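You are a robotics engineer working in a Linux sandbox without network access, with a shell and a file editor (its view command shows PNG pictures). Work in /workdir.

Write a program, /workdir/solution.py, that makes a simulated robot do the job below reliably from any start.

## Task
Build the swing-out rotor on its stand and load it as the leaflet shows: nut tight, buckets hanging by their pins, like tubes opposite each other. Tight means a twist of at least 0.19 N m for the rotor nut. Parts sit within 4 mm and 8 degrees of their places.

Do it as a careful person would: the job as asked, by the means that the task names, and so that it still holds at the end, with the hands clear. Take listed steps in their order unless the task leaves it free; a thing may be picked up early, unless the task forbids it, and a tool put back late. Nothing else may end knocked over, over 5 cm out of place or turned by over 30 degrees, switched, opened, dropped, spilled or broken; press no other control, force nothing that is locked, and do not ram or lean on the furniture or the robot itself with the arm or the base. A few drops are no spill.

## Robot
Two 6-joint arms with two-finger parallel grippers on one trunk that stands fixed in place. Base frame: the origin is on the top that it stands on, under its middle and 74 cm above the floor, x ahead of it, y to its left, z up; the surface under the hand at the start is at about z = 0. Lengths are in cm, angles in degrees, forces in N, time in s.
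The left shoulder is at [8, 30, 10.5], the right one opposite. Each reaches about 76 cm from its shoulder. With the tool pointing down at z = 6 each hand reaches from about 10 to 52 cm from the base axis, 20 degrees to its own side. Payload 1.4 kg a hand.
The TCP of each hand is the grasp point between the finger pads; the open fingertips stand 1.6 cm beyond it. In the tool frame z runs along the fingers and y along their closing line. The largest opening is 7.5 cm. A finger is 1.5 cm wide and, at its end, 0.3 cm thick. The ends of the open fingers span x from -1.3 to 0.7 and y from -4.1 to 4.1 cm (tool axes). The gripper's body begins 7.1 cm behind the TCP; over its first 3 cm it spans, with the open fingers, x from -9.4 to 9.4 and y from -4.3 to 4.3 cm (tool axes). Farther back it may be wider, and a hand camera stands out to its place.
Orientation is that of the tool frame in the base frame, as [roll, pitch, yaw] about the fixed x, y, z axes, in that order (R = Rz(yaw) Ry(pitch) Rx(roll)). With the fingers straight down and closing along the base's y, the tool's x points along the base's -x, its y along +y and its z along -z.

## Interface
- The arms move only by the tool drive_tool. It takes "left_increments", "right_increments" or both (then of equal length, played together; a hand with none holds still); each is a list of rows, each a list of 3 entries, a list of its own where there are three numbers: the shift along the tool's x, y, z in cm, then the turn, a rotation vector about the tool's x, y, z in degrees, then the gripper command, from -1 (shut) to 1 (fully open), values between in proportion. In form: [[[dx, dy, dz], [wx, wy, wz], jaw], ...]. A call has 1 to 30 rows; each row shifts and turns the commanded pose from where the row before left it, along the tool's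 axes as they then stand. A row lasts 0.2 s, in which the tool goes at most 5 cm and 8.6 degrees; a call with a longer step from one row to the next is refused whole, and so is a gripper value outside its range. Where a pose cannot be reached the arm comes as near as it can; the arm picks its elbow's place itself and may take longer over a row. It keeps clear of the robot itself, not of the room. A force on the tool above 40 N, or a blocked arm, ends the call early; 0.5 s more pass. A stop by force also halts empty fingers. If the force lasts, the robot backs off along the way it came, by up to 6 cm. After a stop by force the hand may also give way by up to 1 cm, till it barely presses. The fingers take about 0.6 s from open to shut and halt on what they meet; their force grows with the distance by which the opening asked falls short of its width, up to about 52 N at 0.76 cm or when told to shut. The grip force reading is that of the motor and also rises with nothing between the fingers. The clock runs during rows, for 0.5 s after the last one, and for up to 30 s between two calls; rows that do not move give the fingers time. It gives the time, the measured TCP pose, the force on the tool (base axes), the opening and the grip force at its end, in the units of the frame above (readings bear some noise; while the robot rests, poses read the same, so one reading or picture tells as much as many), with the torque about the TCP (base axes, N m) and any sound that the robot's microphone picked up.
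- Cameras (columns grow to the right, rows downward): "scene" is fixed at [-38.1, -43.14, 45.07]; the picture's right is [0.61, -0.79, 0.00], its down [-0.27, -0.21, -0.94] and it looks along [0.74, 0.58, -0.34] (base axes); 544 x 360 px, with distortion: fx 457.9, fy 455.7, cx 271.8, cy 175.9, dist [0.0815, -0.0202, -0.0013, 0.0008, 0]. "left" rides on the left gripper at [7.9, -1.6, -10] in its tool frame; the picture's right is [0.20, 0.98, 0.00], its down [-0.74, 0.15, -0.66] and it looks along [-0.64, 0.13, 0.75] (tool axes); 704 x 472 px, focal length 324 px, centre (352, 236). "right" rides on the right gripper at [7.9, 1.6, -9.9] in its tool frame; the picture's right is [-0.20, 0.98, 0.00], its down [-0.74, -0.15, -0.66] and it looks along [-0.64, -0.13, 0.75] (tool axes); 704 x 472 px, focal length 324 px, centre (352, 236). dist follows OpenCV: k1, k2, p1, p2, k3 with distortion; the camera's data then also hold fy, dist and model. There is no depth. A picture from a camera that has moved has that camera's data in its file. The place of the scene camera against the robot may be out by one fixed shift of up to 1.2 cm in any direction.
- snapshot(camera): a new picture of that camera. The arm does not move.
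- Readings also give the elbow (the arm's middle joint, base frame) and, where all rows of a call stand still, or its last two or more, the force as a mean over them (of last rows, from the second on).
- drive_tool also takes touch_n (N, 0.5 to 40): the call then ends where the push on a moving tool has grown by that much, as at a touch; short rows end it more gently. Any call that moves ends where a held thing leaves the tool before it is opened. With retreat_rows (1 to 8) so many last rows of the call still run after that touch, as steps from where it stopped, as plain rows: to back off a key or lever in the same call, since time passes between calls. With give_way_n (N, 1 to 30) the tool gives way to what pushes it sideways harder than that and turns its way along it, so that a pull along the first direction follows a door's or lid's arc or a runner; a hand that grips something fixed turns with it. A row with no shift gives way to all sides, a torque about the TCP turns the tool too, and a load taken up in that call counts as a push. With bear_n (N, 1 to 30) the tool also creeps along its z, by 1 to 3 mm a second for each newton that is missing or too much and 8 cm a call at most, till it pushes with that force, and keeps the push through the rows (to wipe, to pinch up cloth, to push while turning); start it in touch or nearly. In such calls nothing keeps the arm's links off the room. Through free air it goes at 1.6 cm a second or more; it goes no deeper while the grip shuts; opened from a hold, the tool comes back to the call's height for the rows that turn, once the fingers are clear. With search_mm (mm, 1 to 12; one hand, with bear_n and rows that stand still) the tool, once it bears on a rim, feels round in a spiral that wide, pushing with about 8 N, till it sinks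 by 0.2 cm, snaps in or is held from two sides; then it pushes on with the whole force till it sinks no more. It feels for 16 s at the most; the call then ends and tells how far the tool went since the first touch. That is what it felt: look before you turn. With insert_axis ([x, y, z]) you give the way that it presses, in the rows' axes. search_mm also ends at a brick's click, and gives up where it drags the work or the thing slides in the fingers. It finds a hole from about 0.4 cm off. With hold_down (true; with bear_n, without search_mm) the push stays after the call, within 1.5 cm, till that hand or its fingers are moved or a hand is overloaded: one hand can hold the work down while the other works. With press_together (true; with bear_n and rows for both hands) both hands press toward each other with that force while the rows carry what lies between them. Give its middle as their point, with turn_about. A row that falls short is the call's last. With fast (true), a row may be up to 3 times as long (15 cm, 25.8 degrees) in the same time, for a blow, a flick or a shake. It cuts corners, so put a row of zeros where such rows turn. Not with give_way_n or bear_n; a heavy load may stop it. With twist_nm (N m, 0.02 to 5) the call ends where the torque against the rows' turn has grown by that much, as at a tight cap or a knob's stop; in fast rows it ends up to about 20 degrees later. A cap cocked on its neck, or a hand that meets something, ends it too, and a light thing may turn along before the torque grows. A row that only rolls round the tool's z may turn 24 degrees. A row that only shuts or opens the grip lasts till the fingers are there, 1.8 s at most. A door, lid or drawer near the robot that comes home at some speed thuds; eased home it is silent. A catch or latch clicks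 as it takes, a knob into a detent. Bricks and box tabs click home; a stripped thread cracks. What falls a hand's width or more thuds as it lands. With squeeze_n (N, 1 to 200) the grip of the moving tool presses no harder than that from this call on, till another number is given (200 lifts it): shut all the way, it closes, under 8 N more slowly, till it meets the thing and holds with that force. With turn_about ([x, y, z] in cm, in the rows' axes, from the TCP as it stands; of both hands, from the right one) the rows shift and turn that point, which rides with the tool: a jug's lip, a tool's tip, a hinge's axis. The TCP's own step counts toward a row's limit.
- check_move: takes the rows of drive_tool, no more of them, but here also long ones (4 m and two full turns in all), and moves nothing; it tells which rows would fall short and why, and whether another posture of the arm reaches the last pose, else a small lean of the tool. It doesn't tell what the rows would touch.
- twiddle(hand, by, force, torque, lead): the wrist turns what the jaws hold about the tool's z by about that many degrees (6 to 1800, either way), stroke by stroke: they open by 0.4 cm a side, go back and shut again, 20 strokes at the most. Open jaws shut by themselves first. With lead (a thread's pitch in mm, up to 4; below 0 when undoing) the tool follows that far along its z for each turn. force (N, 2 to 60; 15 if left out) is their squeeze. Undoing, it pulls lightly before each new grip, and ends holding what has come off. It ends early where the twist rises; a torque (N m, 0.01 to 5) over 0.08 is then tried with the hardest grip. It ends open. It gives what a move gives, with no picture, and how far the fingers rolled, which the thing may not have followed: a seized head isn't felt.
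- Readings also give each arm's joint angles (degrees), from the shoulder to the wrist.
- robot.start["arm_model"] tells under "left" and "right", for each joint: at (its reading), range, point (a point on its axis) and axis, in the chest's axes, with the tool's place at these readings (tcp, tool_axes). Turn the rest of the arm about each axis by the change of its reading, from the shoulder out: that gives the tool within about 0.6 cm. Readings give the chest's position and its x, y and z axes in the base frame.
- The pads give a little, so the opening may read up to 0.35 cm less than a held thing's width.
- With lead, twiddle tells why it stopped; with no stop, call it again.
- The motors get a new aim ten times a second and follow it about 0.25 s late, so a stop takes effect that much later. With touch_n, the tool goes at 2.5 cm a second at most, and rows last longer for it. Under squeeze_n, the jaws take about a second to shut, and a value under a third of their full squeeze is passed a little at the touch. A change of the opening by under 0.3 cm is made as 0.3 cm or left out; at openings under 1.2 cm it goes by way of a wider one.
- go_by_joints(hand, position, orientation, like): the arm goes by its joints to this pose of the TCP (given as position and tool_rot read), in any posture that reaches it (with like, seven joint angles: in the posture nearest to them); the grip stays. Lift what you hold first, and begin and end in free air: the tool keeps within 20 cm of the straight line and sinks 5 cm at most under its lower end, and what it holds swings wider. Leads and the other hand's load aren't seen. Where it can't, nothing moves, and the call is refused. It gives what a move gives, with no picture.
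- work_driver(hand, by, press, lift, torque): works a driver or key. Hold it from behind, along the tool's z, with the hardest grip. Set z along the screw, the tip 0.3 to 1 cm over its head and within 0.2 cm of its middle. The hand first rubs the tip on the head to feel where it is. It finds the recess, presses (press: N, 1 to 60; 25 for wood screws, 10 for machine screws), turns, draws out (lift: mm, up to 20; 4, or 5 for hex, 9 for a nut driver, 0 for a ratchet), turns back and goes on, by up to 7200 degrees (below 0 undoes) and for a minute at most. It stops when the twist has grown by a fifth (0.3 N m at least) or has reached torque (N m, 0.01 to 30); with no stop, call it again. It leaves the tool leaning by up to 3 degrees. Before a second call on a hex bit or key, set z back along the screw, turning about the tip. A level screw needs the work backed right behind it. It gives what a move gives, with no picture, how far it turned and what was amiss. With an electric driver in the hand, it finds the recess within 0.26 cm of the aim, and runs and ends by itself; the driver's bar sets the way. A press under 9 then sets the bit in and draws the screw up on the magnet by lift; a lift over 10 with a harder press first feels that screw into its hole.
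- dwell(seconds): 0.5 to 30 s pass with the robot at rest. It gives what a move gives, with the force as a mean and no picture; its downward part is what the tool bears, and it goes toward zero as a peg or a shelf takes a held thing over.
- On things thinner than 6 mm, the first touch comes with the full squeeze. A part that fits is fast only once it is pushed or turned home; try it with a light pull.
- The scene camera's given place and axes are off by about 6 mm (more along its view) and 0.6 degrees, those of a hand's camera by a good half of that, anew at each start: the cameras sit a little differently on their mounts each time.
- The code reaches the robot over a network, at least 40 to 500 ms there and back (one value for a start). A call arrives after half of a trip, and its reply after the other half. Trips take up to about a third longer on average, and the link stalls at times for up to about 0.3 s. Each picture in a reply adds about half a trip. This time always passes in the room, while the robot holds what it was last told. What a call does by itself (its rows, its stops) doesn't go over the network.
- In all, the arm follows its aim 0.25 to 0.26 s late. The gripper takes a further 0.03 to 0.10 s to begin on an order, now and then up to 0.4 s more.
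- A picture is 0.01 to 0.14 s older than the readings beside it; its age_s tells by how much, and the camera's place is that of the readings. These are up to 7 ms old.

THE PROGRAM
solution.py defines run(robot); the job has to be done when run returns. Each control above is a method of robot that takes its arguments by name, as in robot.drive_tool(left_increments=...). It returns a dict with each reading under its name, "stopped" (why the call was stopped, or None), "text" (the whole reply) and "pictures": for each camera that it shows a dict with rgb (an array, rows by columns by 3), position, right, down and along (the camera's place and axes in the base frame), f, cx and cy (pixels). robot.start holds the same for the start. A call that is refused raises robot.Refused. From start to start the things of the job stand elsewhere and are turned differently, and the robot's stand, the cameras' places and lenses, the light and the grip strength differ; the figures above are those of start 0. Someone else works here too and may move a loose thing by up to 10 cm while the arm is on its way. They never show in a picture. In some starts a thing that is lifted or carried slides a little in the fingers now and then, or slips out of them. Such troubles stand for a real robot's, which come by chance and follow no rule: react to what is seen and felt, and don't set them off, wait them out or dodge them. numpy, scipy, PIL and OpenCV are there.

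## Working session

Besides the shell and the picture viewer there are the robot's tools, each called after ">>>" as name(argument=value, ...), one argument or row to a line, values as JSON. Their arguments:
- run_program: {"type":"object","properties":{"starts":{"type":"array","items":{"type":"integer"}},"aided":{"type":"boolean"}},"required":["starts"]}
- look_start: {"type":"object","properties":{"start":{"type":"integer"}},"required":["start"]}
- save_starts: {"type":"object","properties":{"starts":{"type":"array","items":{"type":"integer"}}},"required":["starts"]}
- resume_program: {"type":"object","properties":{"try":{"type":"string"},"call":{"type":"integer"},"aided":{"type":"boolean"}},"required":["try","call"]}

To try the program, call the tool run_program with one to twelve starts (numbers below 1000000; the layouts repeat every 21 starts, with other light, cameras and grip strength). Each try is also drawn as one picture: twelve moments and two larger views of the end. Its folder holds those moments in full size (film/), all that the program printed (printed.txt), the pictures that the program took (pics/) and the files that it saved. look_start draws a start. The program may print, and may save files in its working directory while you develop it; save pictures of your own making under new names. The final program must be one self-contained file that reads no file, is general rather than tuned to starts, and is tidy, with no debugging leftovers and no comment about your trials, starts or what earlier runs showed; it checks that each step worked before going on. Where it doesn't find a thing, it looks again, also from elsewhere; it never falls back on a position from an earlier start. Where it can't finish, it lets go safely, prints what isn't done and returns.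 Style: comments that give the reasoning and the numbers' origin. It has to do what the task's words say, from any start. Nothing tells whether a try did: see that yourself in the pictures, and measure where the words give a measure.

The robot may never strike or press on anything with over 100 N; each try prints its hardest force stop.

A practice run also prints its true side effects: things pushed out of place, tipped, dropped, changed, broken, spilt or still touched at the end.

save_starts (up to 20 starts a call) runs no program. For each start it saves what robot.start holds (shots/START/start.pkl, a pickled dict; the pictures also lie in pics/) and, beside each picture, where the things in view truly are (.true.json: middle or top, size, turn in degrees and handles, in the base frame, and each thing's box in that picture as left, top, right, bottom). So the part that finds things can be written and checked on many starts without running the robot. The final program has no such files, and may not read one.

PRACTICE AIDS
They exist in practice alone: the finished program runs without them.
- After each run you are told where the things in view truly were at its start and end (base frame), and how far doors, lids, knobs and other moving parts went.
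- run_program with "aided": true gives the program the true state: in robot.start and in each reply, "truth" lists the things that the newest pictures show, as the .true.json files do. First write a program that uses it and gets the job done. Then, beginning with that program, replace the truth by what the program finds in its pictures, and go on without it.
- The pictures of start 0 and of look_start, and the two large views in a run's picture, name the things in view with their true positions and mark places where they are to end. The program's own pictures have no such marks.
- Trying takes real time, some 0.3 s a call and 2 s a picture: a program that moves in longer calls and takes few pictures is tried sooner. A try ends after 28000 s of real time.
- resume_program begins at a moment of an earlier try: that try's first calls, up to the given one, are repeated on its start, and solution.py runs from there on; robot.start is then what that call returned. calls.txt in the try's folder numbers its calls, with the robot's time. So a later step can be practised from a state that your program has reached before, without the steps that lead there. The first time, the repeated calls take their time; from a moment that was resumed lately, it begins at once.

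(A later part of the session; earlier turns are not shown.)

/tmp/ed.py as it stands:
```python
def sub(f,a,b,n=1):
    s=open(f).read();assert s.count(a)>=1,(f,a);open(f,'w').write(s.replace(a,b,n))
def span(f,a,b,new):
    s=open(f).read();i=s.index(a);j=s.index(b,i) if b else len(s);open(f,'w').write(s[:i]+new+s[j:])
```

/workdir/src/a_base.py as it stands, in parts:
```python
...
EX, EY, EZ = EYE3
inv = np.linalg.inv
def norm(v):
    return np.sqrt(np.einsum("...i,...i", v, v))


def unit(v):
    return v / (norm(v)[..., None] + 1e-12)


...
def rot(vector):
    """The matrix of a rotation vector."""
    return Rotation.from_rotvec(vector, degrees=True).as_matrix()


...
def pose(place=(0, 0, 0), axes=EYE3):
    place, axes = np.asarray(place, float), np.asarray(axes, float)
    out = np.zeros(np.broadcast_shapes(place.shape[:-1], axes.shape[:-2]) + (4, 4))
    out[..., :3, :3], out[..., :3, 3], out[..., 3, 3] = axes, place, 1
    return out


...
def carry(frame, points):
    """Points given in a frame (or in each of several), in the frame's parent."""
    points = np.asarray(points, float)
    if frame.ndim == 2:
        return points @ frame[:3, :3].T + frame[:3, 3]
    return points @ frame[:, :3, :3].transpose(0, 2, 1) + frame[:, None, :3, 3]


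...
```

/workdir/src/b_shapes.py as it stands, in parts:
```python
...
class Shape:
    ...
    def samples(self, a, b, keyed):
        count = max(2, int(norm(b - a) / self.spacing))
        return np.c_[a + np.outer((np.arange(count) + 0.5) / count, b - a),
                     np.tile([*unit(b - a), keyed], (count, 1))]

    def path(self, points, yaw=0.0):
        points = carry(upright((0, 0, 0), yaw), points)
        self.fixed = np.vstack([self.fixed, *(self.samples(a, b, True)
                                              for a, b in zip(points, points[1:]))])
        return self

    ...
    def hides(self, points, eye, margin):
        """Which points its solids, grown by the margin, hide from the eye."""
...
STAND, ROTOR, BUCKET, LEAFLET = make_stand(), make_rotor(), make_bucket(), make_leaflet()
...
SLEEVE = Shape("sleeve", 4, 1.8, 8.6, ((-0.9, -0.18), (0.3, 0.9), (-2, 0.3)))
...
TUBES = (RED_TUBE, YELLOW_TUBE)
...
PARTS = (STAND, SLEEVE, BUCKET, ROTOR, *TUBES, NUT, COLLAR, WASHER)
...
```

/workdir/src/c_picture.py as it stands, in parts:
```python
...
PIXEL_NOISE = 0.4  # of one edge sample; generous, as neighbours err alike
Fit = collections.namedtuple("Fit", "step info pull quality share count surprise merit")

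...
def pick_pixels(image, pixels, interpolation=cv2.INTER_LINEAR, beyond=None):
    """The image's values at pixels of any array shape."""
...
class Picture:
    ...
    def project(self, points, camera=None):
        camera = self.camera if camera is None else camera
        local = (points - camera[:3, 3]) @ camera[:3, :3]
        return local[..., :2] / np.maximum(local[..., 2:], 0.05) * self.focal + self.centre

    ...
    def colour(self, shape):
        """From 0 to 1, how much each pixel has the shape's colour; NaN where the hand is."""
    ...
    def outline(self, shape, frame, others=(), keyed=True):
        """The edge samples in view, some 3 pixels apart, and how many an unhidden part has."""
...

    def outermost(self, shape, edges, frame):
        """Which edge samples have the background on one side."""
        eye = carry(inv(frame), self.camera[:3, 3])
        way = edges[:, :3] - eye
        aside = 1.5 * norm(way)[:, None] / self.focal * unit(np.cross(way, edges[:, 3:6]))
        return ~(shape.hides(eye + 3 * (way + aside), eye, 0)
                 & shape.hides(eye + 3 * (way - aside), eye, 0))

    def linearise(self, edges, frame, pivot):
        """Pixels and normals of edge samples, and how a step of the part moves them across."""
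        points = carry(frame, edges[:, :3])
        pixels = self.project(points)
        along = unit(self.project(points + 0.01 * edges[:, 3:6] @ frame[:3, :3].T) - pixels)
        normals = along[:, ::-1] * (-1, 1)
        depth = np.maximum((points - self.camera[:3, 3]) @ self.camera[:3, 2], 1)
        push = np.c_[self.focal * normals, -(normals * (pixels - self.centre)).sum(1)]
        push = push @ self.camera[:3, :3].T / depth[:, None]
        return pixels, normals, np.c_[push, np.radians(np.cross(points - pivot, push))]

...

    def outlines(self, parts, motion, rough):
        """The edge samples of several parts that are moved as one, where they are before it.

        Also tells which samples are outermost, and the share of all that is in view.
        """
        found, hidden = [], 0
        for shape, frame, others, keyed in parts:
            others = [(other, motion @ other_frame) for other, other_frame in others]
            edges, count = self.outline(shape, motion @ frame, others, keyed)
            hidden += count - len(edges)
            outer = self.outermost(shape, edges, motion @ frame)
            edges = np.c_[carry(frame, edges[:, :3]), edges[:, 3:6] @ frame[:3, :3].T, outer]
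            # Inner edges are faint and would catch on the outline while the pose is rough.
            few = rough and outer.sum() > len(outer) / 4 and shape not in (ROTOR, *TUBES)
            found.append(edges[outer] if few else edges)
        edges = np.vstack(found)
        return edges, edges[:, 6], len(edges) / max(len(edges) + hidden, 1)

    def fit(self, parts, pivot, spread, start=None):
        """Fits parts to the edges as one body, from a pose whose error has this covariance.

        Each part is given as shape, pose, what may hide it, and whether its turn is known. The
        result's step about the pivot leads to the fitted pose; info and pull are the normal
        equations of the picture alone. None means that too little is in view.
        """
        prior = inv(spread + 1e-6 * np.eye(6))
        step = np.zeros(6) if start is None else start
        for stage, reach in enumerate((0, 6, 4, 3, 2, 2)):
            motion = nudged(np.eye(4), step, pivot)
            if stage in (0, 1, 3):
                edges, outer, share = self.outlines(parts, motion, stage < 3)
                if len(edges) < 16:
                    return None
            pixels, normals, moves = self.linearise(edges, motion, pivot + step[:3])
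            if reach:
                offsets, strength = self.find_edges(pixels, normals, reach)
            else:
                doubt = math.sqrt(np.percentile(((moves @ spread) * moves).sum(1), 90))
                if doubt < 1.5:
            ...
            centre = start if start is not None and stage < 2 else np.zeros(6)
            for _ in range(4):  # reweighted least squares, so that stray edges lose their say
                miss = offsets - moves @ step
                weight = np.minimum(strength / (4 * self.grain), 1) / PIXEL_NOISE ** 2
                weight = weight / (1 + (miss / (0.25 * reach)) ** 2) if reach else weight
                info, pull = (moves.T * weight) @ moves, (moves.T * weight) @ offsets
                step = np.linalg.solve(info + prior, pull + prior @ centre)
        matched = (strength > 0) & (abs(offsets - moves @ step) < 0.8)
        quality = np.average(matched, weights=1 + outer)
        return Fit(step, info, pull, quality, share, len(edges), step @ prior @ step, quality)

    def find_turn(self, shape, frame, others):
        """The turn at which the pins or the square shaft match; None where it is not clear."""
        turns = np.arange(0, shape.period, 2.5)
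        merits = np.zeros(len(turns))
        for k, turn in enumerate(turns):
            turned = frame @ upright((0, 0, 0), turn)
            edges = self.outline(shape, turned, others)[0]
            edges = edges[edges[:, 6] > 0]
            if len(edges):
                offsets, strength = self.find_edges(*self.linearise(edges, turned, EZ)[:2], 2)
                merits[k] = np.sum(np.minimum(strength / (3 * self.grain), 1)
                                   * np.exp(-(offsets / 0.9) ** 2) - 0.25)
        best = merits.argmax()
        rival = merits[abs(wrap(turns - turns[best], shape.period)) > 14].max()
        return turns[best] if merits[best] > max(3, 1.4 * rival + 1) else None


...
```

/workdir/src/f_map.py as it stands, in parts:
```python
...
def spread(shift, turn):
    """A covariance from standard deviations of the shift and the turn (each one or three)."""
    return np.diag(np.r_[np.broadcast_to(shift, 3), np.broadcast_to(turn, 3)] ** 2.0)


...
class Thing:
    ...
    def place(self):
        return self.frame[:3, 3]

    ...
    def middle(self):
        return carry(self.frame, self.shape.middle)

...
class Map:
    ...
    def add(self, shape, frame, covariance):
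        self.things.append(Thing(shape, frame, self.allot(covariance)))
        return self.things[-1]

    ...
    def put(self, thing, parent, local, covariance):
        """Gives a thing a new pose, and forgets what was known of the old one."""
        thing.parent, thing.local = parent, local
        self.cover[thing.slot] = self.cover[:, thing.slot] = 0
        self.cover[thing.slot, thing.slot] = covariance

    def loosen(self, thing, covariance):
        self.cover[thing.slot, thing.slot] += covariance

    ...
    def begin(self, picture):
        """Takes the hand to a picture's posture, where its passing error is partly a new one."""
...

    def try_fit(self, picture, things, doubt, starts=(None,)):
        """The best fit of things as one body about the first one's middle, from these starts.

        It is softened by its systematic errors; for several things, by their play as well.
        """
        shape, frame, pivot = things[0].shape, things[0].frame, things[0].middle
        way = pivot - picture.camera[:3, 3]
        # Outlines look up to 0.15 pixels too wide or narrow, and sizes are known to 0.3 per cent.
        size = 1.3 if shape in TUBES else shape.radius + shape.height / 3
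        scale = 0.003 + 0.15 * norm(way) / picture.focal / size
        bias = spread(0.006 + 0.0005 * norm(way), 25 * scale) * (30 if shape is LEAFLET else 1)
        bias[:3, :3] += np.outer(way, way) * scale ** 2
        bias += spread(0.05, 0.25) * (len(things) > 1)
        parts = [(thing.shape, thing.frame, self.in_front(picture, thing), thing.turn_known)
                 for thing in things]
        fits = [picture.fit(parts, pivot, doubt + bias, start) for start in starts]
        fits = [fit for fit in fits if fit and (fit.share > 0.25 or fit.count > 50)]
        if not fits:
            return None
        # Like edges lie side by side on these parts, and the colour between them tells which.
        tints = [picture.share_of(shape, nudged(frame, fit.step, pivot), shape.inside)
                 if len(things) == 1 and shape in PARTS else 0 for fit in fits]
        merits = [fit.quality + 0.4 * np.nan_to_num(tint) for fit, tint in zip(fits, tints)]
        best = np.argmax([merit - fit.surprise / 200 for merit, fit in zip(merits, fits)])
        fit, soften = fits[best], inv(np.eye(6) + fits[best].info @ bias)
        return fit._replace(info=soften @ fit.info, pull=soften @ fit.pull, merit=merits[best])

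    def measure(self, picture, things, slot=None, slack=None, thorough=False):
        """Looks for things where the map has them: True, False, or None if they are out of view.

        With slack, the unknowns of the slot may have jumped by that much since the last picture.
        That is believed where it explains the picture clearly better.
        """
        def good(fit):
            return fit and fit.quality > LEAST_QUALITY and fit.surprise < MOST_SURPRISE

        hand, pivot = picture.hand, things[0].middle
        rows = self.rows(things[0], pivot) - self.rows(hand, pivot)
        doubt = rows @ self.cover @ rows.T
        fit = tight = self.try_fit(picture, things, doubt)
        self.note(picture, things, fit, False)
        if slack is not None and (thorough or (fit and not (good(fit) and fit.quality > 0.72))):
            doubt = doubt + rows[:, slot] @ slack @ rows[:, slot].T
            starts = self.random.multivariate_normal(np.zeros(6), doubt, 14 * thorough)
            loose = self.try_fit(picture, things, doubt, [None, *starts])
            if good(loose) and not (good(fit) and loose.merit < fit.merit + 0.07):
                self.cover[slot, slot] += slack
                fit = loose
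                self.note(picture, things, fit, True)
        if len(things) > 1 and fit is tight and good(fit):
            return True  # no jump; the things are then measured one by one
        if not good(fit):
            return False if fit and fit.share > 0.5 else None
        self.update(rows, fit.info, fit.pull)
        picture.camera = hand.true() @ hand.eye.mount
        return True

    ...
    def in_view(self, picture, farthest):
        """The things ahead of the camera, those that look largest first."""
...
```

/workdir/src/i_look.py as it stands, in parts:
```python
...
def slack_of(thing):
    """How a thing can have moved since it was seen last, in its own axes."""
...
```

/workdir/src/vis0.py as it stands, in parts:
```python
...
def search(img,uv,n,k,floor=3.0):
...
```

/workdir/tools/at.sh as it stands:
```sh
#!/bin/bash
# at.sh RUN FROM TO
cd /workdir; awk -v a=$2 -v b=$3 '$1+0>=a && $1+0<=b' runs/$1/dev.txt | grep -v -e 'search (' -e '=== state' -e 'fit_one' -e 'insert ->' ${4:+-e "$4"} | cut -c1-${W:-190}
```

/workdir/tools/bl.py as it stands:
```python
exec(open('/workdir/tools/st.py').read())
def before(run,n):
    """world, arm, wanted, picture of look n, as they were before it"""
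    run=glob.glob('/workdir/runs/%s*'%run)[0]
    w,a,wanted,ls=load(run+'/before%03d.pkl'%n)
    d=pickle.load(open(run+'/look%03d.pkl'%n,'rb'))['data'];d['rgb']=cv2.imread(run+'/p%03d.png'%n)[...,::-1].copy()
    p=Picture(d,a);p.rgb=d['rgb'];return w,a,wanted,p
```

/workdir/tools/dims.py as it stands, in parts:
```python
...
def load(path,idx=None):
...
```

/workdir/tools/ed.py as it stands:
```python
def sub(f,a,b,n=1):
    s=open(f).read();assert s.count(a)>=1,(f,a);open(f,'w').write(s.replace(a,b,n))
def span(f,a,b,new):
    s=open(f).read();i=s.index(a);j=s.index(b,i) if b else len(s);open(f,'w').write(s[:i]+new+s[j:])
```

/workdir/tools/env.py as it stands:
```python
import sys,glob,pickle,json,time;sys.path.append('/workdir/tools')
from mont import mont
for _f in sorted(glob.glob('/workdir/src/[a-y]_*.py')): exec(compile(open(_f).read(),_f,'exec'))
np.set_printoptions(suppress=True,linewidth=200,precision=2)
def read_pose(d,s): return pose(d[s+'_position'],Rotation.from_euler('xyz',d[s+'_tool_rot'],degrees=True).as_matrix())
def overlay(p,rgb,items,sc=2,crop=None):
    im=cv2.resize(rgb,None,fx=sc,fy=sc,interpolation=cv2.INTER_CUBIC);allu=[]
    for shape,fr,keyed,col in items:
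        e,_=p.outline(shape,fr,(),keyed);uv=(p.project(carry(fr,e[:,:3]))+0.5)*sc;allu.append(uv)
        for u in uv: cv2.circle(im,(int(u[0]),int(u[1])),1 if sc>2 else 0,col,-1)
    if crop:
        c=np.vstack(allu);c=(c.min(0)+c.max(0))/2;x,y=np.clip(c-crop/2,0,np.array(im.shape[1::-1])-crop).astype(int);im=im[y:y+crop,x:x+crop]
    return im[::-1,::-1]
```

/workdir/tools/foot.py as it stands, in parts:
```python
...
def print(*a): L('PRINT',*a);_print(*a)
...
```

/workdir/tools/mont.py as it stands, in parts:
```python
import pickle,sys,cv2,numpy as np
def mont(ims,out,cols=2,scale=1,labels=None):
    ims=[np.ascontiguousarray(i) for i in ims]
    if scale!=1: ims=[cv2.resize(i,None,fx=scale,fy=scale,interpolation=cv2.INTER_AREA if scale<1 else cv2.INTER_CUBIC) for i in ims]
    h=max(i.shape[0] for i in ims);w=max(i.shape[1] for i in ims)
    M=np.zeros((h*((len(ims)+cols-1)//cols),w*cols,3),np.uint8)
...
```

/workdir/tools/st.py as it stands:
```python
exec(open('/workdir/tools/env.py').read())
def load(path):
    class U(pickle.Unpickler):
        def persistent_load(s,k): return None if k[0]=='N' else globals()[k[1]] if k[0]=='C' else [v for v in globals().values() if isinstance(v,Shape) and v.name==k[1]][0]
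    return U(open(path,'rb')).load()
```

View /workdir/pics/show.png

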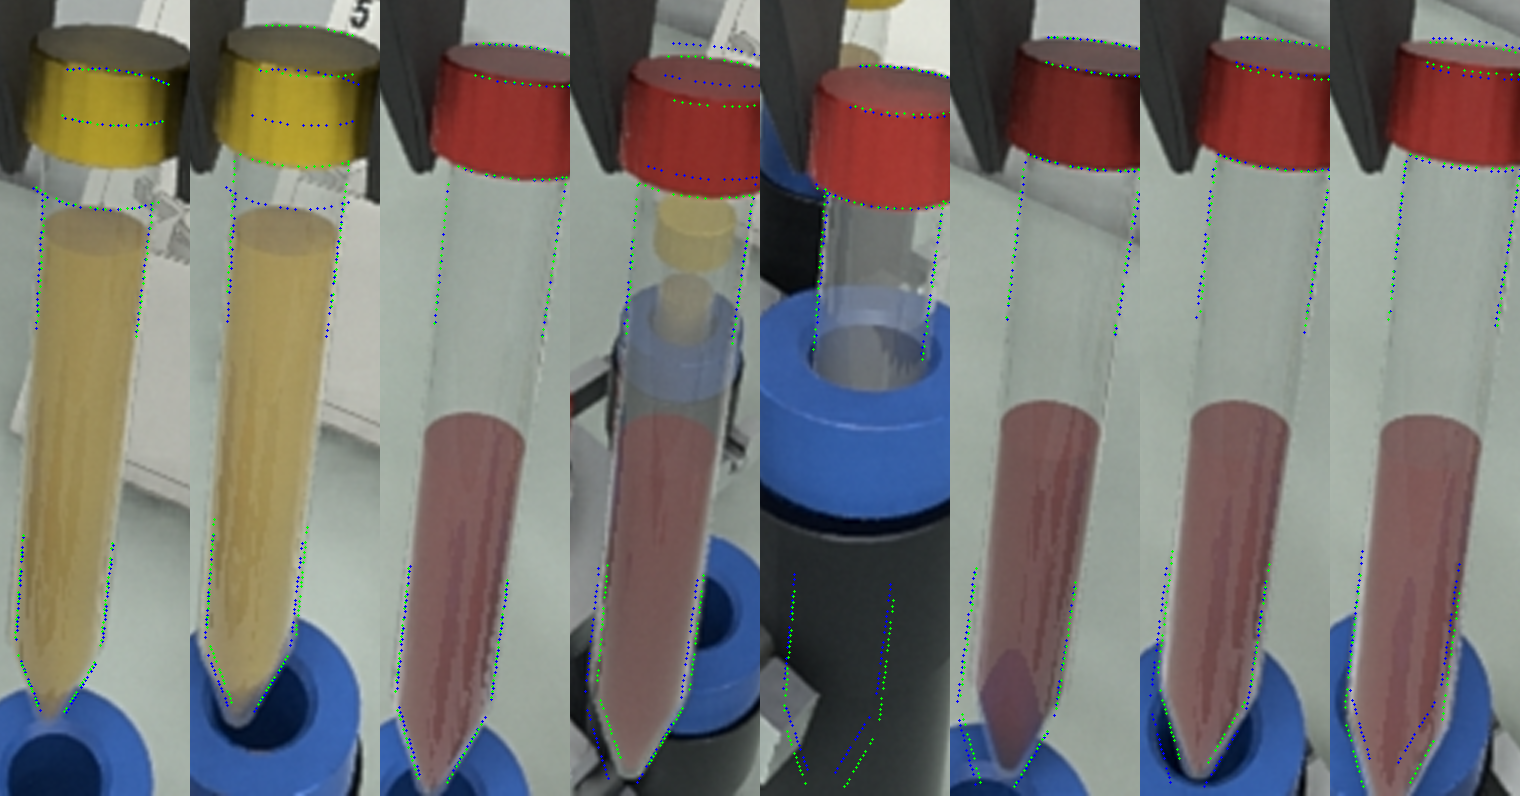

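```bash
cd /workdir && cat > tools/cases.py <<'E'
# collects looks whose first wanted thing ended well fitted
exec(open('/workdir/tools/bl.py').read())
import re
C=collections.defaultdict(list)
for run in sorted(glob.glob('/workdir/runs/030_start*')):
    for l in open(run+'/dev.txt'):
        m=re.search(r'look#(\d+) . T',l)
        if not m: continue
        n=int(m[1]);w,a,wanted,_=load(run+'/before%03d.pkl'%n);t=wanted[0]
        if '*'+t.shape.name[:3] in l or t.checked: continue
        C[t.shape.name[-4:],'held' if t is a.load else 'seat' if t.seat else 'free'].append((run[-11:],n))
r=np.random.default_rng(1);out=[]
for k,v in sorted(C.items()):
    pick=[v[i] for i in r.permutation(len(v))[:(20 if k==('tube','held') else 9 if k[1]=='held' else 5)]];print(k,len(v),len(pick));out+=[(k,*x) for x in pick]
pickle.dump(out,open('/workdir/tools/cases.pkl','wb'))
E
python3 tools/cases.py; cat > tools/sliptest.py <<'E'
exec(open('/workdir/tools/bl.py').read())
import copy
if len(sys.argv)>2: exec(sys.argv[2])
C=pickle.load(open('/workdir/tools/cases.pkl','rb'));R=collections.defaultdict(lambda:np.zeros(5,int));bad=[];t0=time.time()
def dist(t,a,b):
    pts=np.array([(0,0,0),(0,0,t.shape.height)])[0 if isinstance(t.parent,Hand) else 1:]
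    return norm(carry(a,pts)-carry(b,pts)).max()
part=int(sys.argv[1])
for i,(k,run,n) in enumerate(C):
    if i%2!=part and part<2: continue
    w,a,wanted,p=before(run,n);t=wanted[0];w.begin(p);rng=np.random.default_rng(i)
    for o in w.in_view(p,45):
        if o.shape is not LEAFLET: w.measure(p,[o])
    cam=p.camera;ref=inv(cam)@t.frame;S=(w.cover.copy(),[h.errors for h in w.hands],[o.local for o in w.things])
    lim=0.3 if t.shape in TUBES else 0.2
    for j in range(4):
        w.cover=S[0].copy();p.camera=cam
        for h,e in zip(w.hands,S[1]): h.errors=e
        for o,l in zip(w.things,S[2]): o.local=l
        s=rng.multivariate_normal(np.zeros(6),slack_of(t))*(j>0);t.local=t.local@pose(s[:3],rot(s[3:]))
        r=w.measure(p,[t],t.slot,slack_of(t),True);d=dist(t,ref,inv(p.camera)@t.frame)
        if j==0: R[k]+=(1,d>lim or not r,0,0,0)
        else: R[k]+=(0,0,1,bool(r) and d>lim,not r)
        if d>lim: bad.append((k,run[-2:],n,j,round(d,2),r,ref,inv(p.camera)@t.frame))
pickle.dump((dict(R),bad),open('/tmp/slip%d.pkl'%part,'wb'));print('%.0fs'%(time.time()-t0))
E
cat > tools/slip.sh <<'E'
#!/bin/bash
cd /workdir; export OMP_NUM_THREADS=1; python3 tools/sliptest.py 0 "${1:-pass}" & python3 tools/sliptest.py 1 "${1:-pass}" >/dev/null; wait
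python3 - <<'F'
import pickle,collections,numpy as np
R=collections.defaultdict(lambda:0)
for i in(0,1):
    for k,v in pickle.load(open('/tmp/slip%d.pkl'%i,'rb'))[0].items(): R[k]=R[k]+v
print('n false-jump | n wrong unseen:',' '.join('%s-%s%s'%(*k,v) for k,v in sorted(R.items()) if v[[1,3,4]].any()));print('total',sum(R.values()))
F
E
chmod +x tools/slip.sh; tools/slip.sh
```

```text
('cket', 'free') 69 5
('cket', 'held') 104 9
('cket', 'seat') 15 5
('eeve', 'free') 54 5
('eeve', 'held') 106 9
('eeve', 'seat') 17 5
('llar', 'free') 18 5
('llar', 'held') 21 9
('llar', 'seat') 5 5
('nut', 'free') 21 5
('nut', 'held') 21 9
('nut', 'seat') 5 5
('otor', 'free') 17 5
('otor', 'held') 33 9
('otor', 'seat') 5 5
('sher', 'free') 22 5
('sher', 'held') 20 9
('sher', 'seat') 5 5
('tand', 'free') 16 5
('tube', 'free') 49 5
('tube', 'held') 52 20
('tube', 'seat') 10 5
61s
n false-jump | n wrong unseen: cket-held[ 9  0 27  2  1] cket-seat[ 5  0 15  7  0] eeve-held[ 9  0 27  6  0] eeve-seat[ 5  0 15  0  1] llar-held[ 9  0 27  1  0] llar-seat[ 5  0 15  1  0] nut-held[ 9  0 27  1  0] otor-free[ 5  0 15  1  0] otor-held[ 9  0 27  0  2] otor-seat[ 5  0 15  1  4] sher-held[ 9  0 27  1  0] sher-seat[ 5  0 15  1  1] tand-free[ 5  2 15  0  6] tube-held[20 15 60 51  2] tube-seat[ 5  0 15  4  1]
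total [149  17 447  77  18]
```

```bash
cd /workdir && cat > /tmp/e1.py <<'E'
exec(open('/workdir/tools/ed.py').read())
f='/workdir/src/c_picture.py'
span(f,'    def outermost(','    def linearise(','''    def sides(self, shape, edges, frame):
        """For each edge sample, whether the part shows on the side of its normal and on the other."""
        eye = carry(inv(frame), self.camera[:3, 3])
        way = edges[:, :3] - eye
        aside = 1.5 * norm(way)[:, None] / self.focal * unit(np.cross(way, edges[:, 3:6]))
        return np.c_[tuple(shape.hides(eye + 3 * (way + side * aside), eye, 0) for side in (1, -1))]

''')
span(f,'    def outlines(','    def fit(','''    def outlines(self, parts, motion, rough):
        """The edge samples of several parts that are moved as one, where they are before it.

        Also tells their sides(), and the share of all samples that is in view.
        """
        found, hidden = [], 0
        for shape, frame, others, keyed in parts:
            others = [(other, motion @ other_frame) for other, other_frame in others]
            edges, count = self.outline(shape, motion @ frame, others, keyed)
            hidden += count - len(edges)
            sides = self.sides(shape, edges, motion @ frame)
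            edges = np.c_[carry(frame, edges[:, :3]), edges[:, 3:6] @ frame[:3, :3].T, sides]
            # Inner edges are faint and would catch on the outline while the pose is rough.
            outer = ~sides.all(1)
            few = rough and outer.sum() > len(outer) / 4 and shape not in (ROTOR, *TUBES)
            found.append(edges[outer] if few else edges)
        edges = np.vstack(found)
        return edges, edges[:, 6:], len(edges) / max(len(edges) + hidden, 1)

    def colour_across(self, shape, pixels, normals, sides):
        """From -1 to 1, how well the shape's colour keeps to its own sides of these edge samples."""
        beside = pixels[:, None] + np.c_[[2.5, -2.5]] * normals[:, None]
        tint = pick_pixels(self.colour(shape), beside, cv2.INTER_NEAREST, beyond=math.nan)
        return (np.nansum((tint - 0.5) * (2 * sides - 1), 1) * sides.any(1)).mean()

''')
sub(f,'edges, outer, share = self.outlines','edges, sides, share = self.outlines')
span(f,'        quality = np.average(matched','    def find_turn','''        quality = np.average(matched, weights=2 - sides.all(1))
        # Like edges lie side by side on these parts; strength and colour tell the right ones.
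        merit = MW[0] * quality + MW[1] * np.mean(matched * np.minimum(strength / (MW[3] * self.grain), 1))
        if len(parts) == 1 and parts[0][0] in PARTS:
            merit += MW[2] * self.colour_across(parts[0][0], pixels, normals, sides)
        return Fit(step, info, pull, quality, share, len(edges), step @ prior @ step, merit)

''')
sub(f,'Fit = collections','MW = [0.5, 0.5, 0.5, 4, 0.07, 14]\nFit = collections')
f='/workdir/src/f_map.py'
span(f,'        # Like edges lie side by side on these parts, and','    def measure(','''        fit = max(fits, key=lambda fit: fit.merit - fit.surprise / 200)
        soften = inv(np.eye(6) + fit.info @ bias)
        return fit._replace(info=soften @ fit.info, pull=soften @ fit.pull)

''')
sub(f,'fit.merit + 0.07','fit.merit + MW[4]');sub(f,'14 * thorough','MW[5] * thorough')
f='/workdir/tools/sliptest.py'
sub(f,'    cam=p.camera;','''    if t.shape in TUBES and t is a.load:
        if (run,n) not in REF:
            for _ in range(3):
                w.loosen(t,2*slack_of(t));w.measure(p,[t],t.slot,slack_of(t),True)
            REF[run,n]=t.local
        w.put(t,a,REF[run,n],spread(0.03,0.3));w.measure(p,[t]);w.loosen(t,spread(0.01,0.2))
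    cam=p.camera;''')
sub(f,'part=int(sys.argv[1])','part=int(sys.argv[1])\nimport os\nRF="/tmp/ref%d.pkl"%part;REF=pickle.load(open(RF,"rb")) if os.path.exists(RF) else {}')
sub(f,'pickle.dump((dict(R)','pickle.dump(REF,open(RF,"wb"));pickle.dump((dict(R)')
E
python3 /tmp/e1.py; tools/slip.sh; cat > tools/slipshow.py <<'E'
exec(open('/workdir/tools/bl.py').read())
B=[b for i in(0,1) for b in pickle.load(open('/tmp/slip%d.pkl'%i,'rb'))[1] if '-'.join(b[0]) in sys.argv[1:]];ims=[];seen=set()
for k,run,n,j,d,r,ref,got in B:
    if (run,n) in seen or len(ims)==10: continue
    seen.add((run,n));w,a,wanted,p=before('030_start'+run,n);t=wanted[0];w.begin(p);p.camera=np.eye(4)
    im=overlay(p,p.rgb,[(t.shape,ref,True,(255,0,255)),(t.shape,got,True,(0,255,0))],2);x,y=(np.array(im.shape[1::-1])-2*p.project(carry(ref,t.shape.height*0.6*EZ))).astype(int)
    x=np.clip(x-75,0,1408-150) if t.shape in TUBES else np.clip(x-150,0,1408-300);y=np.clip(y-230,0,944-500)
    im=np.ascontiguousarray(im[y:y+500,x:x+(150 if t.shape in TUBES else 300)]);cv2.putText(im,'%s#%d %d %.1f %s'%(run,n,j,d,str(r)[0]),(2,14),0,0.45,(255,255,0),1);ims.append(im)
if ims[0].shape[1]>150:
    while len(ims)%5: ims.append(0*ims[0])
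    im=np.vstack([np.hstack(ims[i:i+5]) for i in range(0,len(ims),5)])
else: im=np.hstack(ims)
cv2.imwrite('/workdir/pics/show.png',im[...,::-1])
E
python3 tools/slipshow.py tube-held
```

```text
66s
n false-jump | n wrong unseen: cket-held[ 9  0 27  1  2] cket-seat[ 5  0 15 10  0] eeve-held[ 9  0 27  7  0] eeve-seat[ 5  0 15  0  1] llar-held[ 9  0 27  1  0] llar-seat[ 5  0 15  1  0] nut-held[ 9  0 27  1  0] otor-free[ 5  0 15  1  0] otor-held[ 9  0 27  0  2] otor-seat[ 5  0 15  1  4] sher-held[ 9  0 27  1  0] sher-seat[ 5  0 15  1  1] tand-free[ 5  2 15  0  6] tube-held[20  3 60 26  0] tube-seat[ 5  0 15  4  1]
total [149   5 447  55  17]
```

View /workdir/pics/show.png

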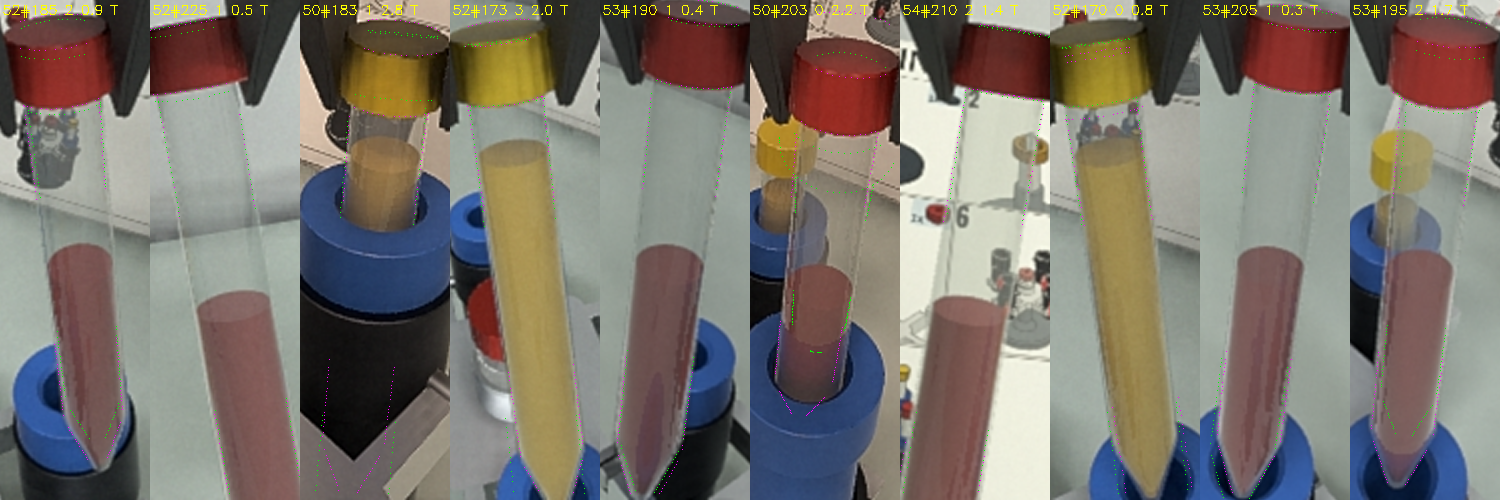

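```bash
cd /workdir && cat > /tmp/e1.py <<'E'
exec(open('/workdir/tools/ed.py').read())
f='/workdir/src/f_map.py'
sub(f,'''    def try_fit(self, picture, things, doubt, starts=(None,)):
        """The best fit of things as one body about the first one's middle, from these starts.
''','''    def try_fit(self, picture, things, doubt, restarts=0):
        """The best fit of things as one body, about the first one's middle.
''')
span(f,'        fits = [picture.fit(parts, pivot, doubt + bias, start)','        soften =','''        fit = start = None
        for attempt in range(restarts + 1):
            new = picture.fit(parts, pivot, doubt + bias, start)
            if new and (new.share > 0.25 or new.count > 50) and (not fit or new.merit > fit.merit):
                fit = new
            # Later restarts go on from the best fit, along the ways that it fixes least.
            if fit and attempt >= MW[7] * restarts:
                start = self.random.multivariate_normal(fit.step, inv(inv(doubt + bias) + fit.info / MW[6]))
            elif restarts:
                start = self.random.multivariate_normal(np.zeros(6), doubt)
        if fit is None:
            return None
''')
f='/workdir/src/c_picture.py'
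sub(f,'0.07, 14]','0.05, 20, 1500, 0.5]')
sub(f,'''        return Fit(step, info, pull, quality, share, len(edges), step @ prior @ step, merit)''','''        surprise = step @ prior @ step
        return Fit(step, info, pull, quality, share, len(edges), surprise, merit - surprise / 200)''')
f='/workdir/tools/sliptest.py'
sub(f,"[0 if isinstance(t.parent,Hand) else 1:]","[0 if isinstance(t.parent,Hand) and not (t.shape in (SLEEVE,*TUBES) and t.place[2]<9 and t.place[2]>3) else 1:]")
E
python3 /tmp/e1.py; tools/slip.sh 2>&1 | grep -v -i warn | tail -3;  tools/slip.sh "MW[6]=6000" 2>&1 | tail -2; tools/slip.sh "MW[6]=400" 2>&1 | tail -2
```

```text
TypeError: can only concatenate list (not "int") to list
n false-jump | n wrong unseen: cket-held[ 9  0 27  1  2] cket-seat[ 5  0 15 10  0] eeve-held[ 9  0 27  7  0] eeve-seat[ 5  0 15  0  1] llar-held[ 9  0 27  1  0] llar-seat[ 5  0 15  1  0] nut-held[ 9  0 27  1  0] otor-free[ 5  0 15  1  0] otor-held[ 9  0 27  0  2] otor-seat[ 5  0 15  1  4] sher-held[ 9  0 27  1  0] sher-seat[ 5  0 15  1  1] tand-free[ 5  2 15  0  6] tube-held[20  3 60 26  0] tube-seat[ 5  0 15  4  1]
total [149   5 447  55  17]
n false-jump | n wrong unseen: cket-held[ 9  0 27  1  2] cket-seat[ 5  0 15 10  0] eeve-held[ 9  0 27  7  0] eeve-seat[ 5  0 15  0  1] llar-held[ 9  0 27  1  0] llar-seat[ 5  0 15  1  0] nut-held[ 9  0 27  1  0] otor-free[ 5  0 15  1  0] otor-held[ 9  0 27  0  2] otor-seat[ 5  0 15  1  4] sher-held[ 9  0 27  1  0] sher-seat[ 5  0 15  1  1] tand-free[ 5  2 15  0  6] tube-held[20  3 60 26  0] tube-seat[ 5  0 15  4  1]
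total [149   5 447  55  17]
n false-jump | n wrong unseen: cket-held[ 9  0 27  1  2] cket-seat[ 5  0 15 10  0] eeve-held[ 9  0 27  7  0] eeve-seat[ 5  0 15  0  1] llar-held[ 9  0 27  1  0] llar-seat[ 5  0 15  1  0] nut-held[ 9  0 27  1  0] otor-free[ 5  0 15  1  0] otor-held[ 9  0 27  0  2] otor-seat[ 5  0 15  1  4] sher-held[ 9  0 27  1  0] sher-seat[ 5  0 15  1  1] tand-free[ 5  2 15  0  6] tube-held[20  3 60 26  0] tube-seat[ 5  0 15  4  1]
total [149   5 447  55  17]
```

```bash
cd /workdir && cat > /tmp/e1.py <<'E'
exec(open('/workdir/tools/ed.py').read())
f='/workdir/src/f_map.py'
span(f,'            starts = self.random.multivariate_normal(np.zeros(6), doubt, MW[5]','            if good(loose)','''            loose = self.try_fit(picture, things, doubt, MW[5] * thorough)
''')
E
python3 /tmp/e1.py; tools/slip.sh 2>&1 | grep -v -i warn | tail -3;  tools/slip.sh "MW[6]=6000" 2>&1 | tail -1; tools/slip.sh "MW[6]=400" 2>&1 | tail -1
```

```text
78s
n false-jump | n wrong unseen: cket-held[ 9  0 27  1  0] cket-seat[ 5  1 15  7  0] eeve-held[ 9  1 27  8  0] llar-held[ 9  1 27  0  0] sher-held[ 9  0 27  1  0] sher-seat[ 5  0 15  1  0] tand-free[ 5  2 15  0  6] tube-held[20  3 60 22  0] tube-seat[ 5  0 15  3  2]
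total [149   8 447  43   8]
total [149   9 447  39   9]
total [149   8 447  37  10]
```

```bash
cd /workdir && python3 -c "
import pickle
B=[b for i in(0,1) for b in pickle.load(open('/tmp/slip%d.pkl'%i,'rb'))[1]]
print(*['%s-%s %s#%d j%d %.1f%s;'%(*b[0],b[1],b[2],b[3],b[4],'' if b[5] else 'N') for b in sorted(B,key=lambda b:b[:4])])"; sed -i 's/1 if sc>2 else 0,col/1 if sc>1.9 else 0,col/' tools/env.py; python3 tools/slipshow.py eeve-held tand-free llar-held cket-seat
```

```text
cket-held 52#124 j3 1.9N; cket-held 54#117 j3 0.2; cket-seat 52#104 j1 0.2; cket-seat 52#104 j3 0.2; cket-seat 53#113 j2 0.2; cket-seat 53#113 j3 0.2; cket-seat 54#111 j0 0.3; cket-seat 54#111 j1 0.3; cket-seat 54#111 j2 0.3; cket-seat 54#111 j3 0.3; eeve-held 52#140 j0 0.2; eeve-held 52#140 j1 0.2; eeve-held 52#140 j2 0.2; eeve-held 52#140 j3 0.2; eeve-held 54#163 j3 0.3; eeve-held 54#177 j2 0.3; llar-held 53#30 j0 0.3; llar-seat 53#31 j1 0.4; otor-seat 53#40 j3 0.8N; sher-held 51#45 j2 0.2; sher-seat 54#62 j1 0.3; tand-free 50#218 j1 0.3N; tand-free 50#218 j2 0.2N; tand-free 50#218 j3 0.5N; tand-free 54#225 j1 0.4N; tand-free 54#225 j2 0.5N; tand-free 54#225 j3 0.9N; tube-held 50#183 j1 0.6; tube-held 50#183 j2 1.1; tube-held 50#203 j2 3.1; tube-held 50#203 j3 2.2; tube-held 52#170 j0 0.7; tube-held 52#170 j1 0.8; tube-held 52#170 j2 0.8; tube-held 52#170 j3 2.4; tube-held 53#181 j2 0.5; tube-held 53#190 j0 0.4; tube-held 53#190 j1 0.4; tube-held 53#190 j2 2.0; tube-held 53#190 j3 0.4; tube-held 53#193 j0 0.9; tube-held 53#193 j1 0.4; tube-held 53#193 j2 0.4; tube-held 53#193 j3 0.4; tube-held 53#195 j2 0.3; tube-held 53#205 j3 2.1; tube-held 53#207 j1 0.3; tube-held 54#210 j2 0.9; tube-held 54#210 j3 0.9; tube-seat 52#179 j1 2.7N; tube-seat 52#179 j2 2.6N; tube-seat 54#213 j1 0.4; tube-seat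 54#224 j3 1.4;
```

View /workdir/pics/show.png

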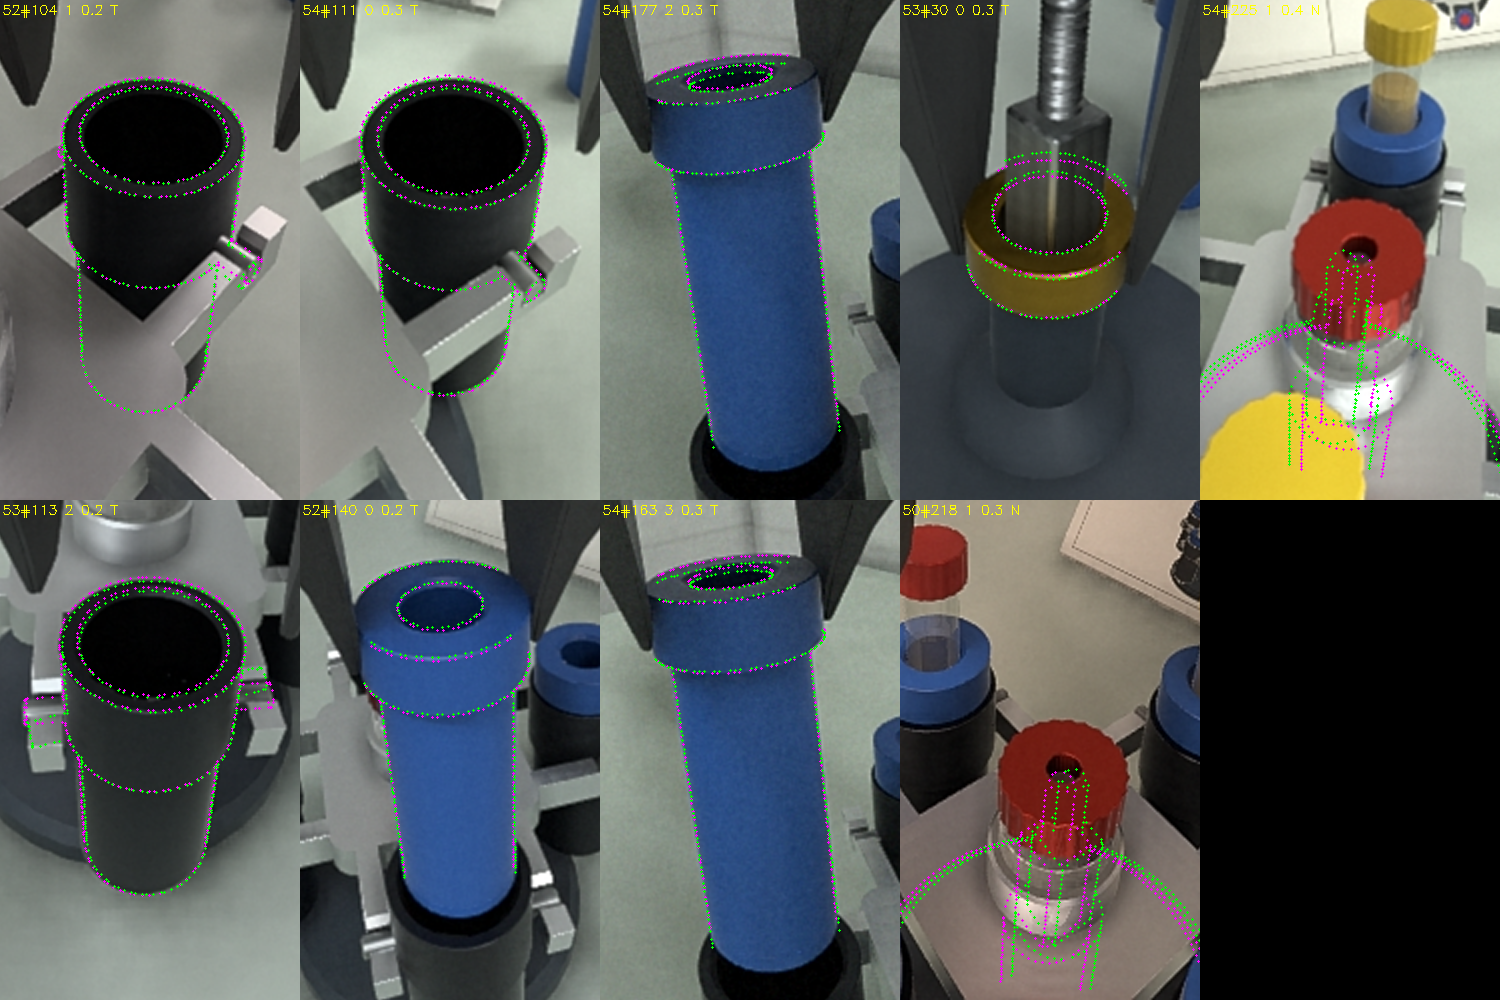

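```bash
cd /workdir && rm /tmp/ref?.pkl; sed -i 's/^MW = .*/MW = [0.5, 0.5, 0.35, 4, 0.08, 20, 600, 0.5]/' src/c_picture.py; sed -i "s/    if i%2!=part and part<2: continue/    if i%2!=part and part<2 or n>210 and k[0]=='tand': continue/" tools/sliptest.py; cat > tools/sliplist.py <<'E'
import pickle
B=[b for i in(0,1) for b in pickle.load(open('/tmp/slip%d.pkl'%i,'rb'))[1]]
print(*['%s-%s %s#%d j%d %.1f%s;'%(*b[0],b[1],b[2],b[3],b[4],'' if b[5] else 'N') for b in sorted(B,key=lambda b:b[:4]) if b[4]>0.35 or b[3]==0])
E
tools/slip.sh 2>&1 | tail -1; python3 tools/sliplist.py; tools/slip.sh "MW[0]=0.2;MW[1]=0.8" 2>&1 | tail -1;  tools/slip.sh "MW[0]=0.2;MW[1]=0.9;MW[3]=8" 2>&1 | tail -1; tools/slip.sh "MW[5]=32" 2>&1 | tail -1; python3 tools/sliplist.py
```

```text
total [147   2 441  37   5]
cket-held 53#111 j2 0.7; otor-seat 51#39 j2 0.8N; otor-seat 53#40 j2 0.6N; sher-seat 54#62 j1 0.4; tube-held 50#203 j1 1.6; tube-held 50#203 j2 0.8; tube-held 52#170 j2 0.7; tube-held 52#170 j3 2.1; tube-held 52#185 j2 1.1; tube-held 52#216 j3 0.5; tube-held 53#181 j0 0.4; tube-held 53#181 j1 0.4; tube-held 53#181 j3 0.4; tube-held 53#190 j1 0.4; tube-held 53#190 j2 0.4; tube-held 53#190 j3 0.4; tube-held 53#193 j3 0.4; tube-held 53#205 j2 0.7; tube-held 53#205 j3 3.3N; tube-held 53#207 j0 1.4; tube-held 53#207 j2 1.3; tube-held 54#210 j2 0.9; tube-held 54#210 j3 0.9; tube-seat 52#179 j1 2.7N; tube-seat 52#179 j2 2.6N; tube-seat 54#213 j1 0.4;
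total [147   2 441  33   6]
total [147   2 441  33   5]
total [147   1 441  32   3]
cket-held 53#123 j3 1.9N; llar-seat 53#31 j1 0.4; tube-held 52#170 j2 0.7; tube-held 52#170 j3 2.2; tube-held 52#216 j3 0.5; tube-held 53#190 j1 0.4; tube-held 53#190 j2 0.4; tube-held 53#190 j3 0.4; tube-held 53#193 j3 0.4; tube-held 53#195 j2 0.4; tube-held 53#205 j3 3.3N; tube-held 53#207 j0 1.4; tube-held 54#210 j2 1.4; tube-seat 52#179 j1 2.7N; tube-seat 54#213 j3 0.4;
```

```bash
cd /workdir && grep -n PRINT runs/030_start54/dev.txt runs/030_start50/dev.txt runs/030_start51/dev.txt | grep -v blocked | cut -c1-120 | head -14; a=$(grep 'PRINT the rotor does not' runs/030_start54/dev.txt | awk '{print $1}'); W=150 tools/at.sh 030_start54 $((a-32)) $((a+22)) | grep -v -e 'arrive' | head -60
```

```text
runs/030_start54/dev.txt:99: 152  PRINT the rotor does not go into its place
runs/030_start54/dev.txt:147: 200  PRINT the arm does not get down to the nut
runs/030_start54/dev.txt:323: 529  PRINT the pins of the bucket are not seen
runs/030_start54/dev.txt:486: 720  PRINT the sleeve does not go into its place
runs/030_start54/dev.txt:651: 924   PRINT a washer does not look right
runs/030_start54/dev.txt:654: 924  PRINT The rotor is built and loaded.
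runs/030_start50/dev.txt:136: 176  PRINT the arm does not get down to the nut
runs/030_start50/dev.txt:614: 905  PRINT The rotor is built and loaded.
runs/030_start51/dev.txt:404: 649  PRINT the right arm was stopped: stopped in row 6 (right hand): the held thing left t
runs/030_start51/dev.txt:426: 697  PRINT no sleeve can be found
runs/030_start51/dev.txt:448: 745  PRINT no sleeve can be found
runs/030_start51/dev.txt:470: 793  PRINT no sleeve can be found
runs/030_start51/dev.txt:492: 841  PRINT no sleeve can be found
runs/030_start51/dev.txt:514: 889  PRINT no sleeve can be found
 120    before wiggle h 2.09 aim-read 0.25 [1.1, 0.2, 0.0]
 121    before wiggle h 2.08 aim-read 0.26 [-2.6, 2.1, -1.6]
 122   lower -> False rel [-0.1  -0.05  2.08] tilt 0.5 twist -0.0 F [0.3, -1.6, 1.3]
 124    look#41 l T? rot q0.79 s0.77 x0 | sta q0.46 s0.21 x3
 124   sight ->  rel [-0.16 -0.23  2.36] tilt 0.5 twist -0.2 F [-1.5, 1.4, -3.8]
 126    look#42 l TT rot q0.77 s0.77 x0 | sta q0.47 s0.10 x4
 126   sight ->  rel [0.06 0.08 4.99] tilt 0.5 twist -0.0 F [3.1, -2.0, -1.4]
 129    look#43 l TT rot q0.81 s0.76 x0 | sta q0.59 s0.18 x3
 129   sight ->  rel [0.   0.01 2.68] tilt 0.2 twist 0.4 F [2.1, -0.9, -1.4]
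 130    before wiggle h 2.10 aim-read 0.27 [1.0, -1.2, -0.2]
 131    before wiggle h 2.08 aim-read 0.29 [-0.5, 0.3, 0.3]
 132   lower -> True rel [-0.15 -0.02  2.05] tilt 1.0 twist 0.3 F [-1.5, 1.2, -2.8]
 133    before wiggle h 2.02 aim-read -0.69 [2.3, -1.0, 7.9]
 134    before wiggle h 2.00 aim-read -0.66 [-1.3, 0.3, 5.2]
 135    before wiggle h 1.98 aim-read -0.64 [-1.4, -0.7, 5.4]
 136   lower -> False rel [-0.19 -0.01  1.83] tilt 1.7 twist -0.2 F [-0.4, 0.1, 2.9]
 137   look#44 l TT rot q0.80 s0.76 x158 | *rot q0.83 s0.76 x1 | sta q0.53 s0.23 x5
 139    look#45 l TT *G2 q0.62 s0.17 x3 | rot q0.82 s0.76 x0 | sta q0.54 s0.22 x2
 139   sight ->  rel [-0.13 -0.04  1.9 ] tilt 3.1 twist 6.9 F [-3.2, 1.2, -4.1]
 141    look#46 l TT rot q0.80 s0.76 x0 | sta q0.52 s0.13 x3
 141   sight ->  rel [ 0.12 -0.04  4.94] tilt 0.1 twist 0.0 F [2.0, -1.4, -1.6]
 144    look#47 l TT rot q0.84 s0.76 x0 | sta q0.55 s0.21 x1
 144   sight ->  rel [ 0.   -0.06  2.69] tilt 0.3 twist -0.1 F [2.6, -1.4, -1.3]
 145   lower -> True rel [-0.05 -0.07  2.05] tilt 0.0 twist -0.1 F [2.0, -2.3, 0.3]
 146    before wiggle h 2.02 aim-read -0.65 [2.3, -1.6, 8.2]
 147    before wiggle h 1.61 aim-read -0.24 [-2.1, 0.1, 1.1]
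 148    before wiggle h 1.56 aim-read -0.19 [-0.9, -0.9, 0.2]
 149   lower -> False rel [-0.04 -0.05  1.32] tilt 0.9 twist 0.9 F [1.1, -1.5, 1.4]
 150   look#48 l T? rot q0.84 s0.75 x3 | sta q0.49 s0.25 x1
 152    look#49 l TT *G2 q0.52 s0.16 x3 | rot q0.85 s0.76 x0 | sta q0.45 s0.20 x2
 152   sight ->  rel [-0.08  0.04  2.18] tilt 0.6 twist -6.4 F [-1.6, -1.4, -3.9]
 152  insert L seat(stand [27.2 16.3  7.9]) !! the rotor does not go into its place
 152  PRINT the rotor does not go into its place
 154  recover ->  
 156     look#50 l TT rot q0.78 s0.76 x0
 156    sight ->  rel [-0.03  0.11  6.32] tilt 1.1 twist -0.5 F [-0.1, 0.0, -1.8]
 156   bring -> [0. 0. 0.] posture [-33.  25.  17.  -1.   5.]
 159    look#51 l TT rot q0.80 s0.76 x0 | sta q0.47 s0.11 x1
 159   sight ->  rel [-0.12  0.04  5.02] tilt 0.3 twist 0.1 F [0.8, -0.2, -1.2]
 162    look#52 l TT rot q0.81 s0.76 x0 | sta q0.53 s0.20 x2
 162   sight ->  rel [-0.02  0.04  2.68] tilt 0.2 twist 0.4 F [1.5, -1.2, -1.6]
 163   lower -> True rel [-0.03 -0.03  2.06] tilt 0.4 twist 0.4 F [0.6, -0.1, 0.1]
 165    before wiggle h 0.59 aim-read -0.65 [2.0, -2.7, 6.9]
 166   lower -> True rel [-0.04 -0.01  0.09] tilt 0.3 twist 0.4 F [-0.4, -1.0, 4.3]
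 167   look#53 l TT rot q0.86 s0.73 x5 | sta q0.51 s0.33 x4
 170   look#54 l TT rot q0.84 s0.84 x5 | sta q0.67 s0.26 x2
 170  let_go L seat(stand [27.2 16.2  7.9]) [0. 0. 0.] ->  
 170  plan washer[38.4  2.2 -0. ] seat(stand [27.2 16.2 10.5]) -> (8.72,L,(0,2),seat(stand [27.2 16.2 10.5])) 
 172   look#55 l T was q0.92 s1.00 x11
 174   look#56 l T was q0.89 s1.00 x3
```

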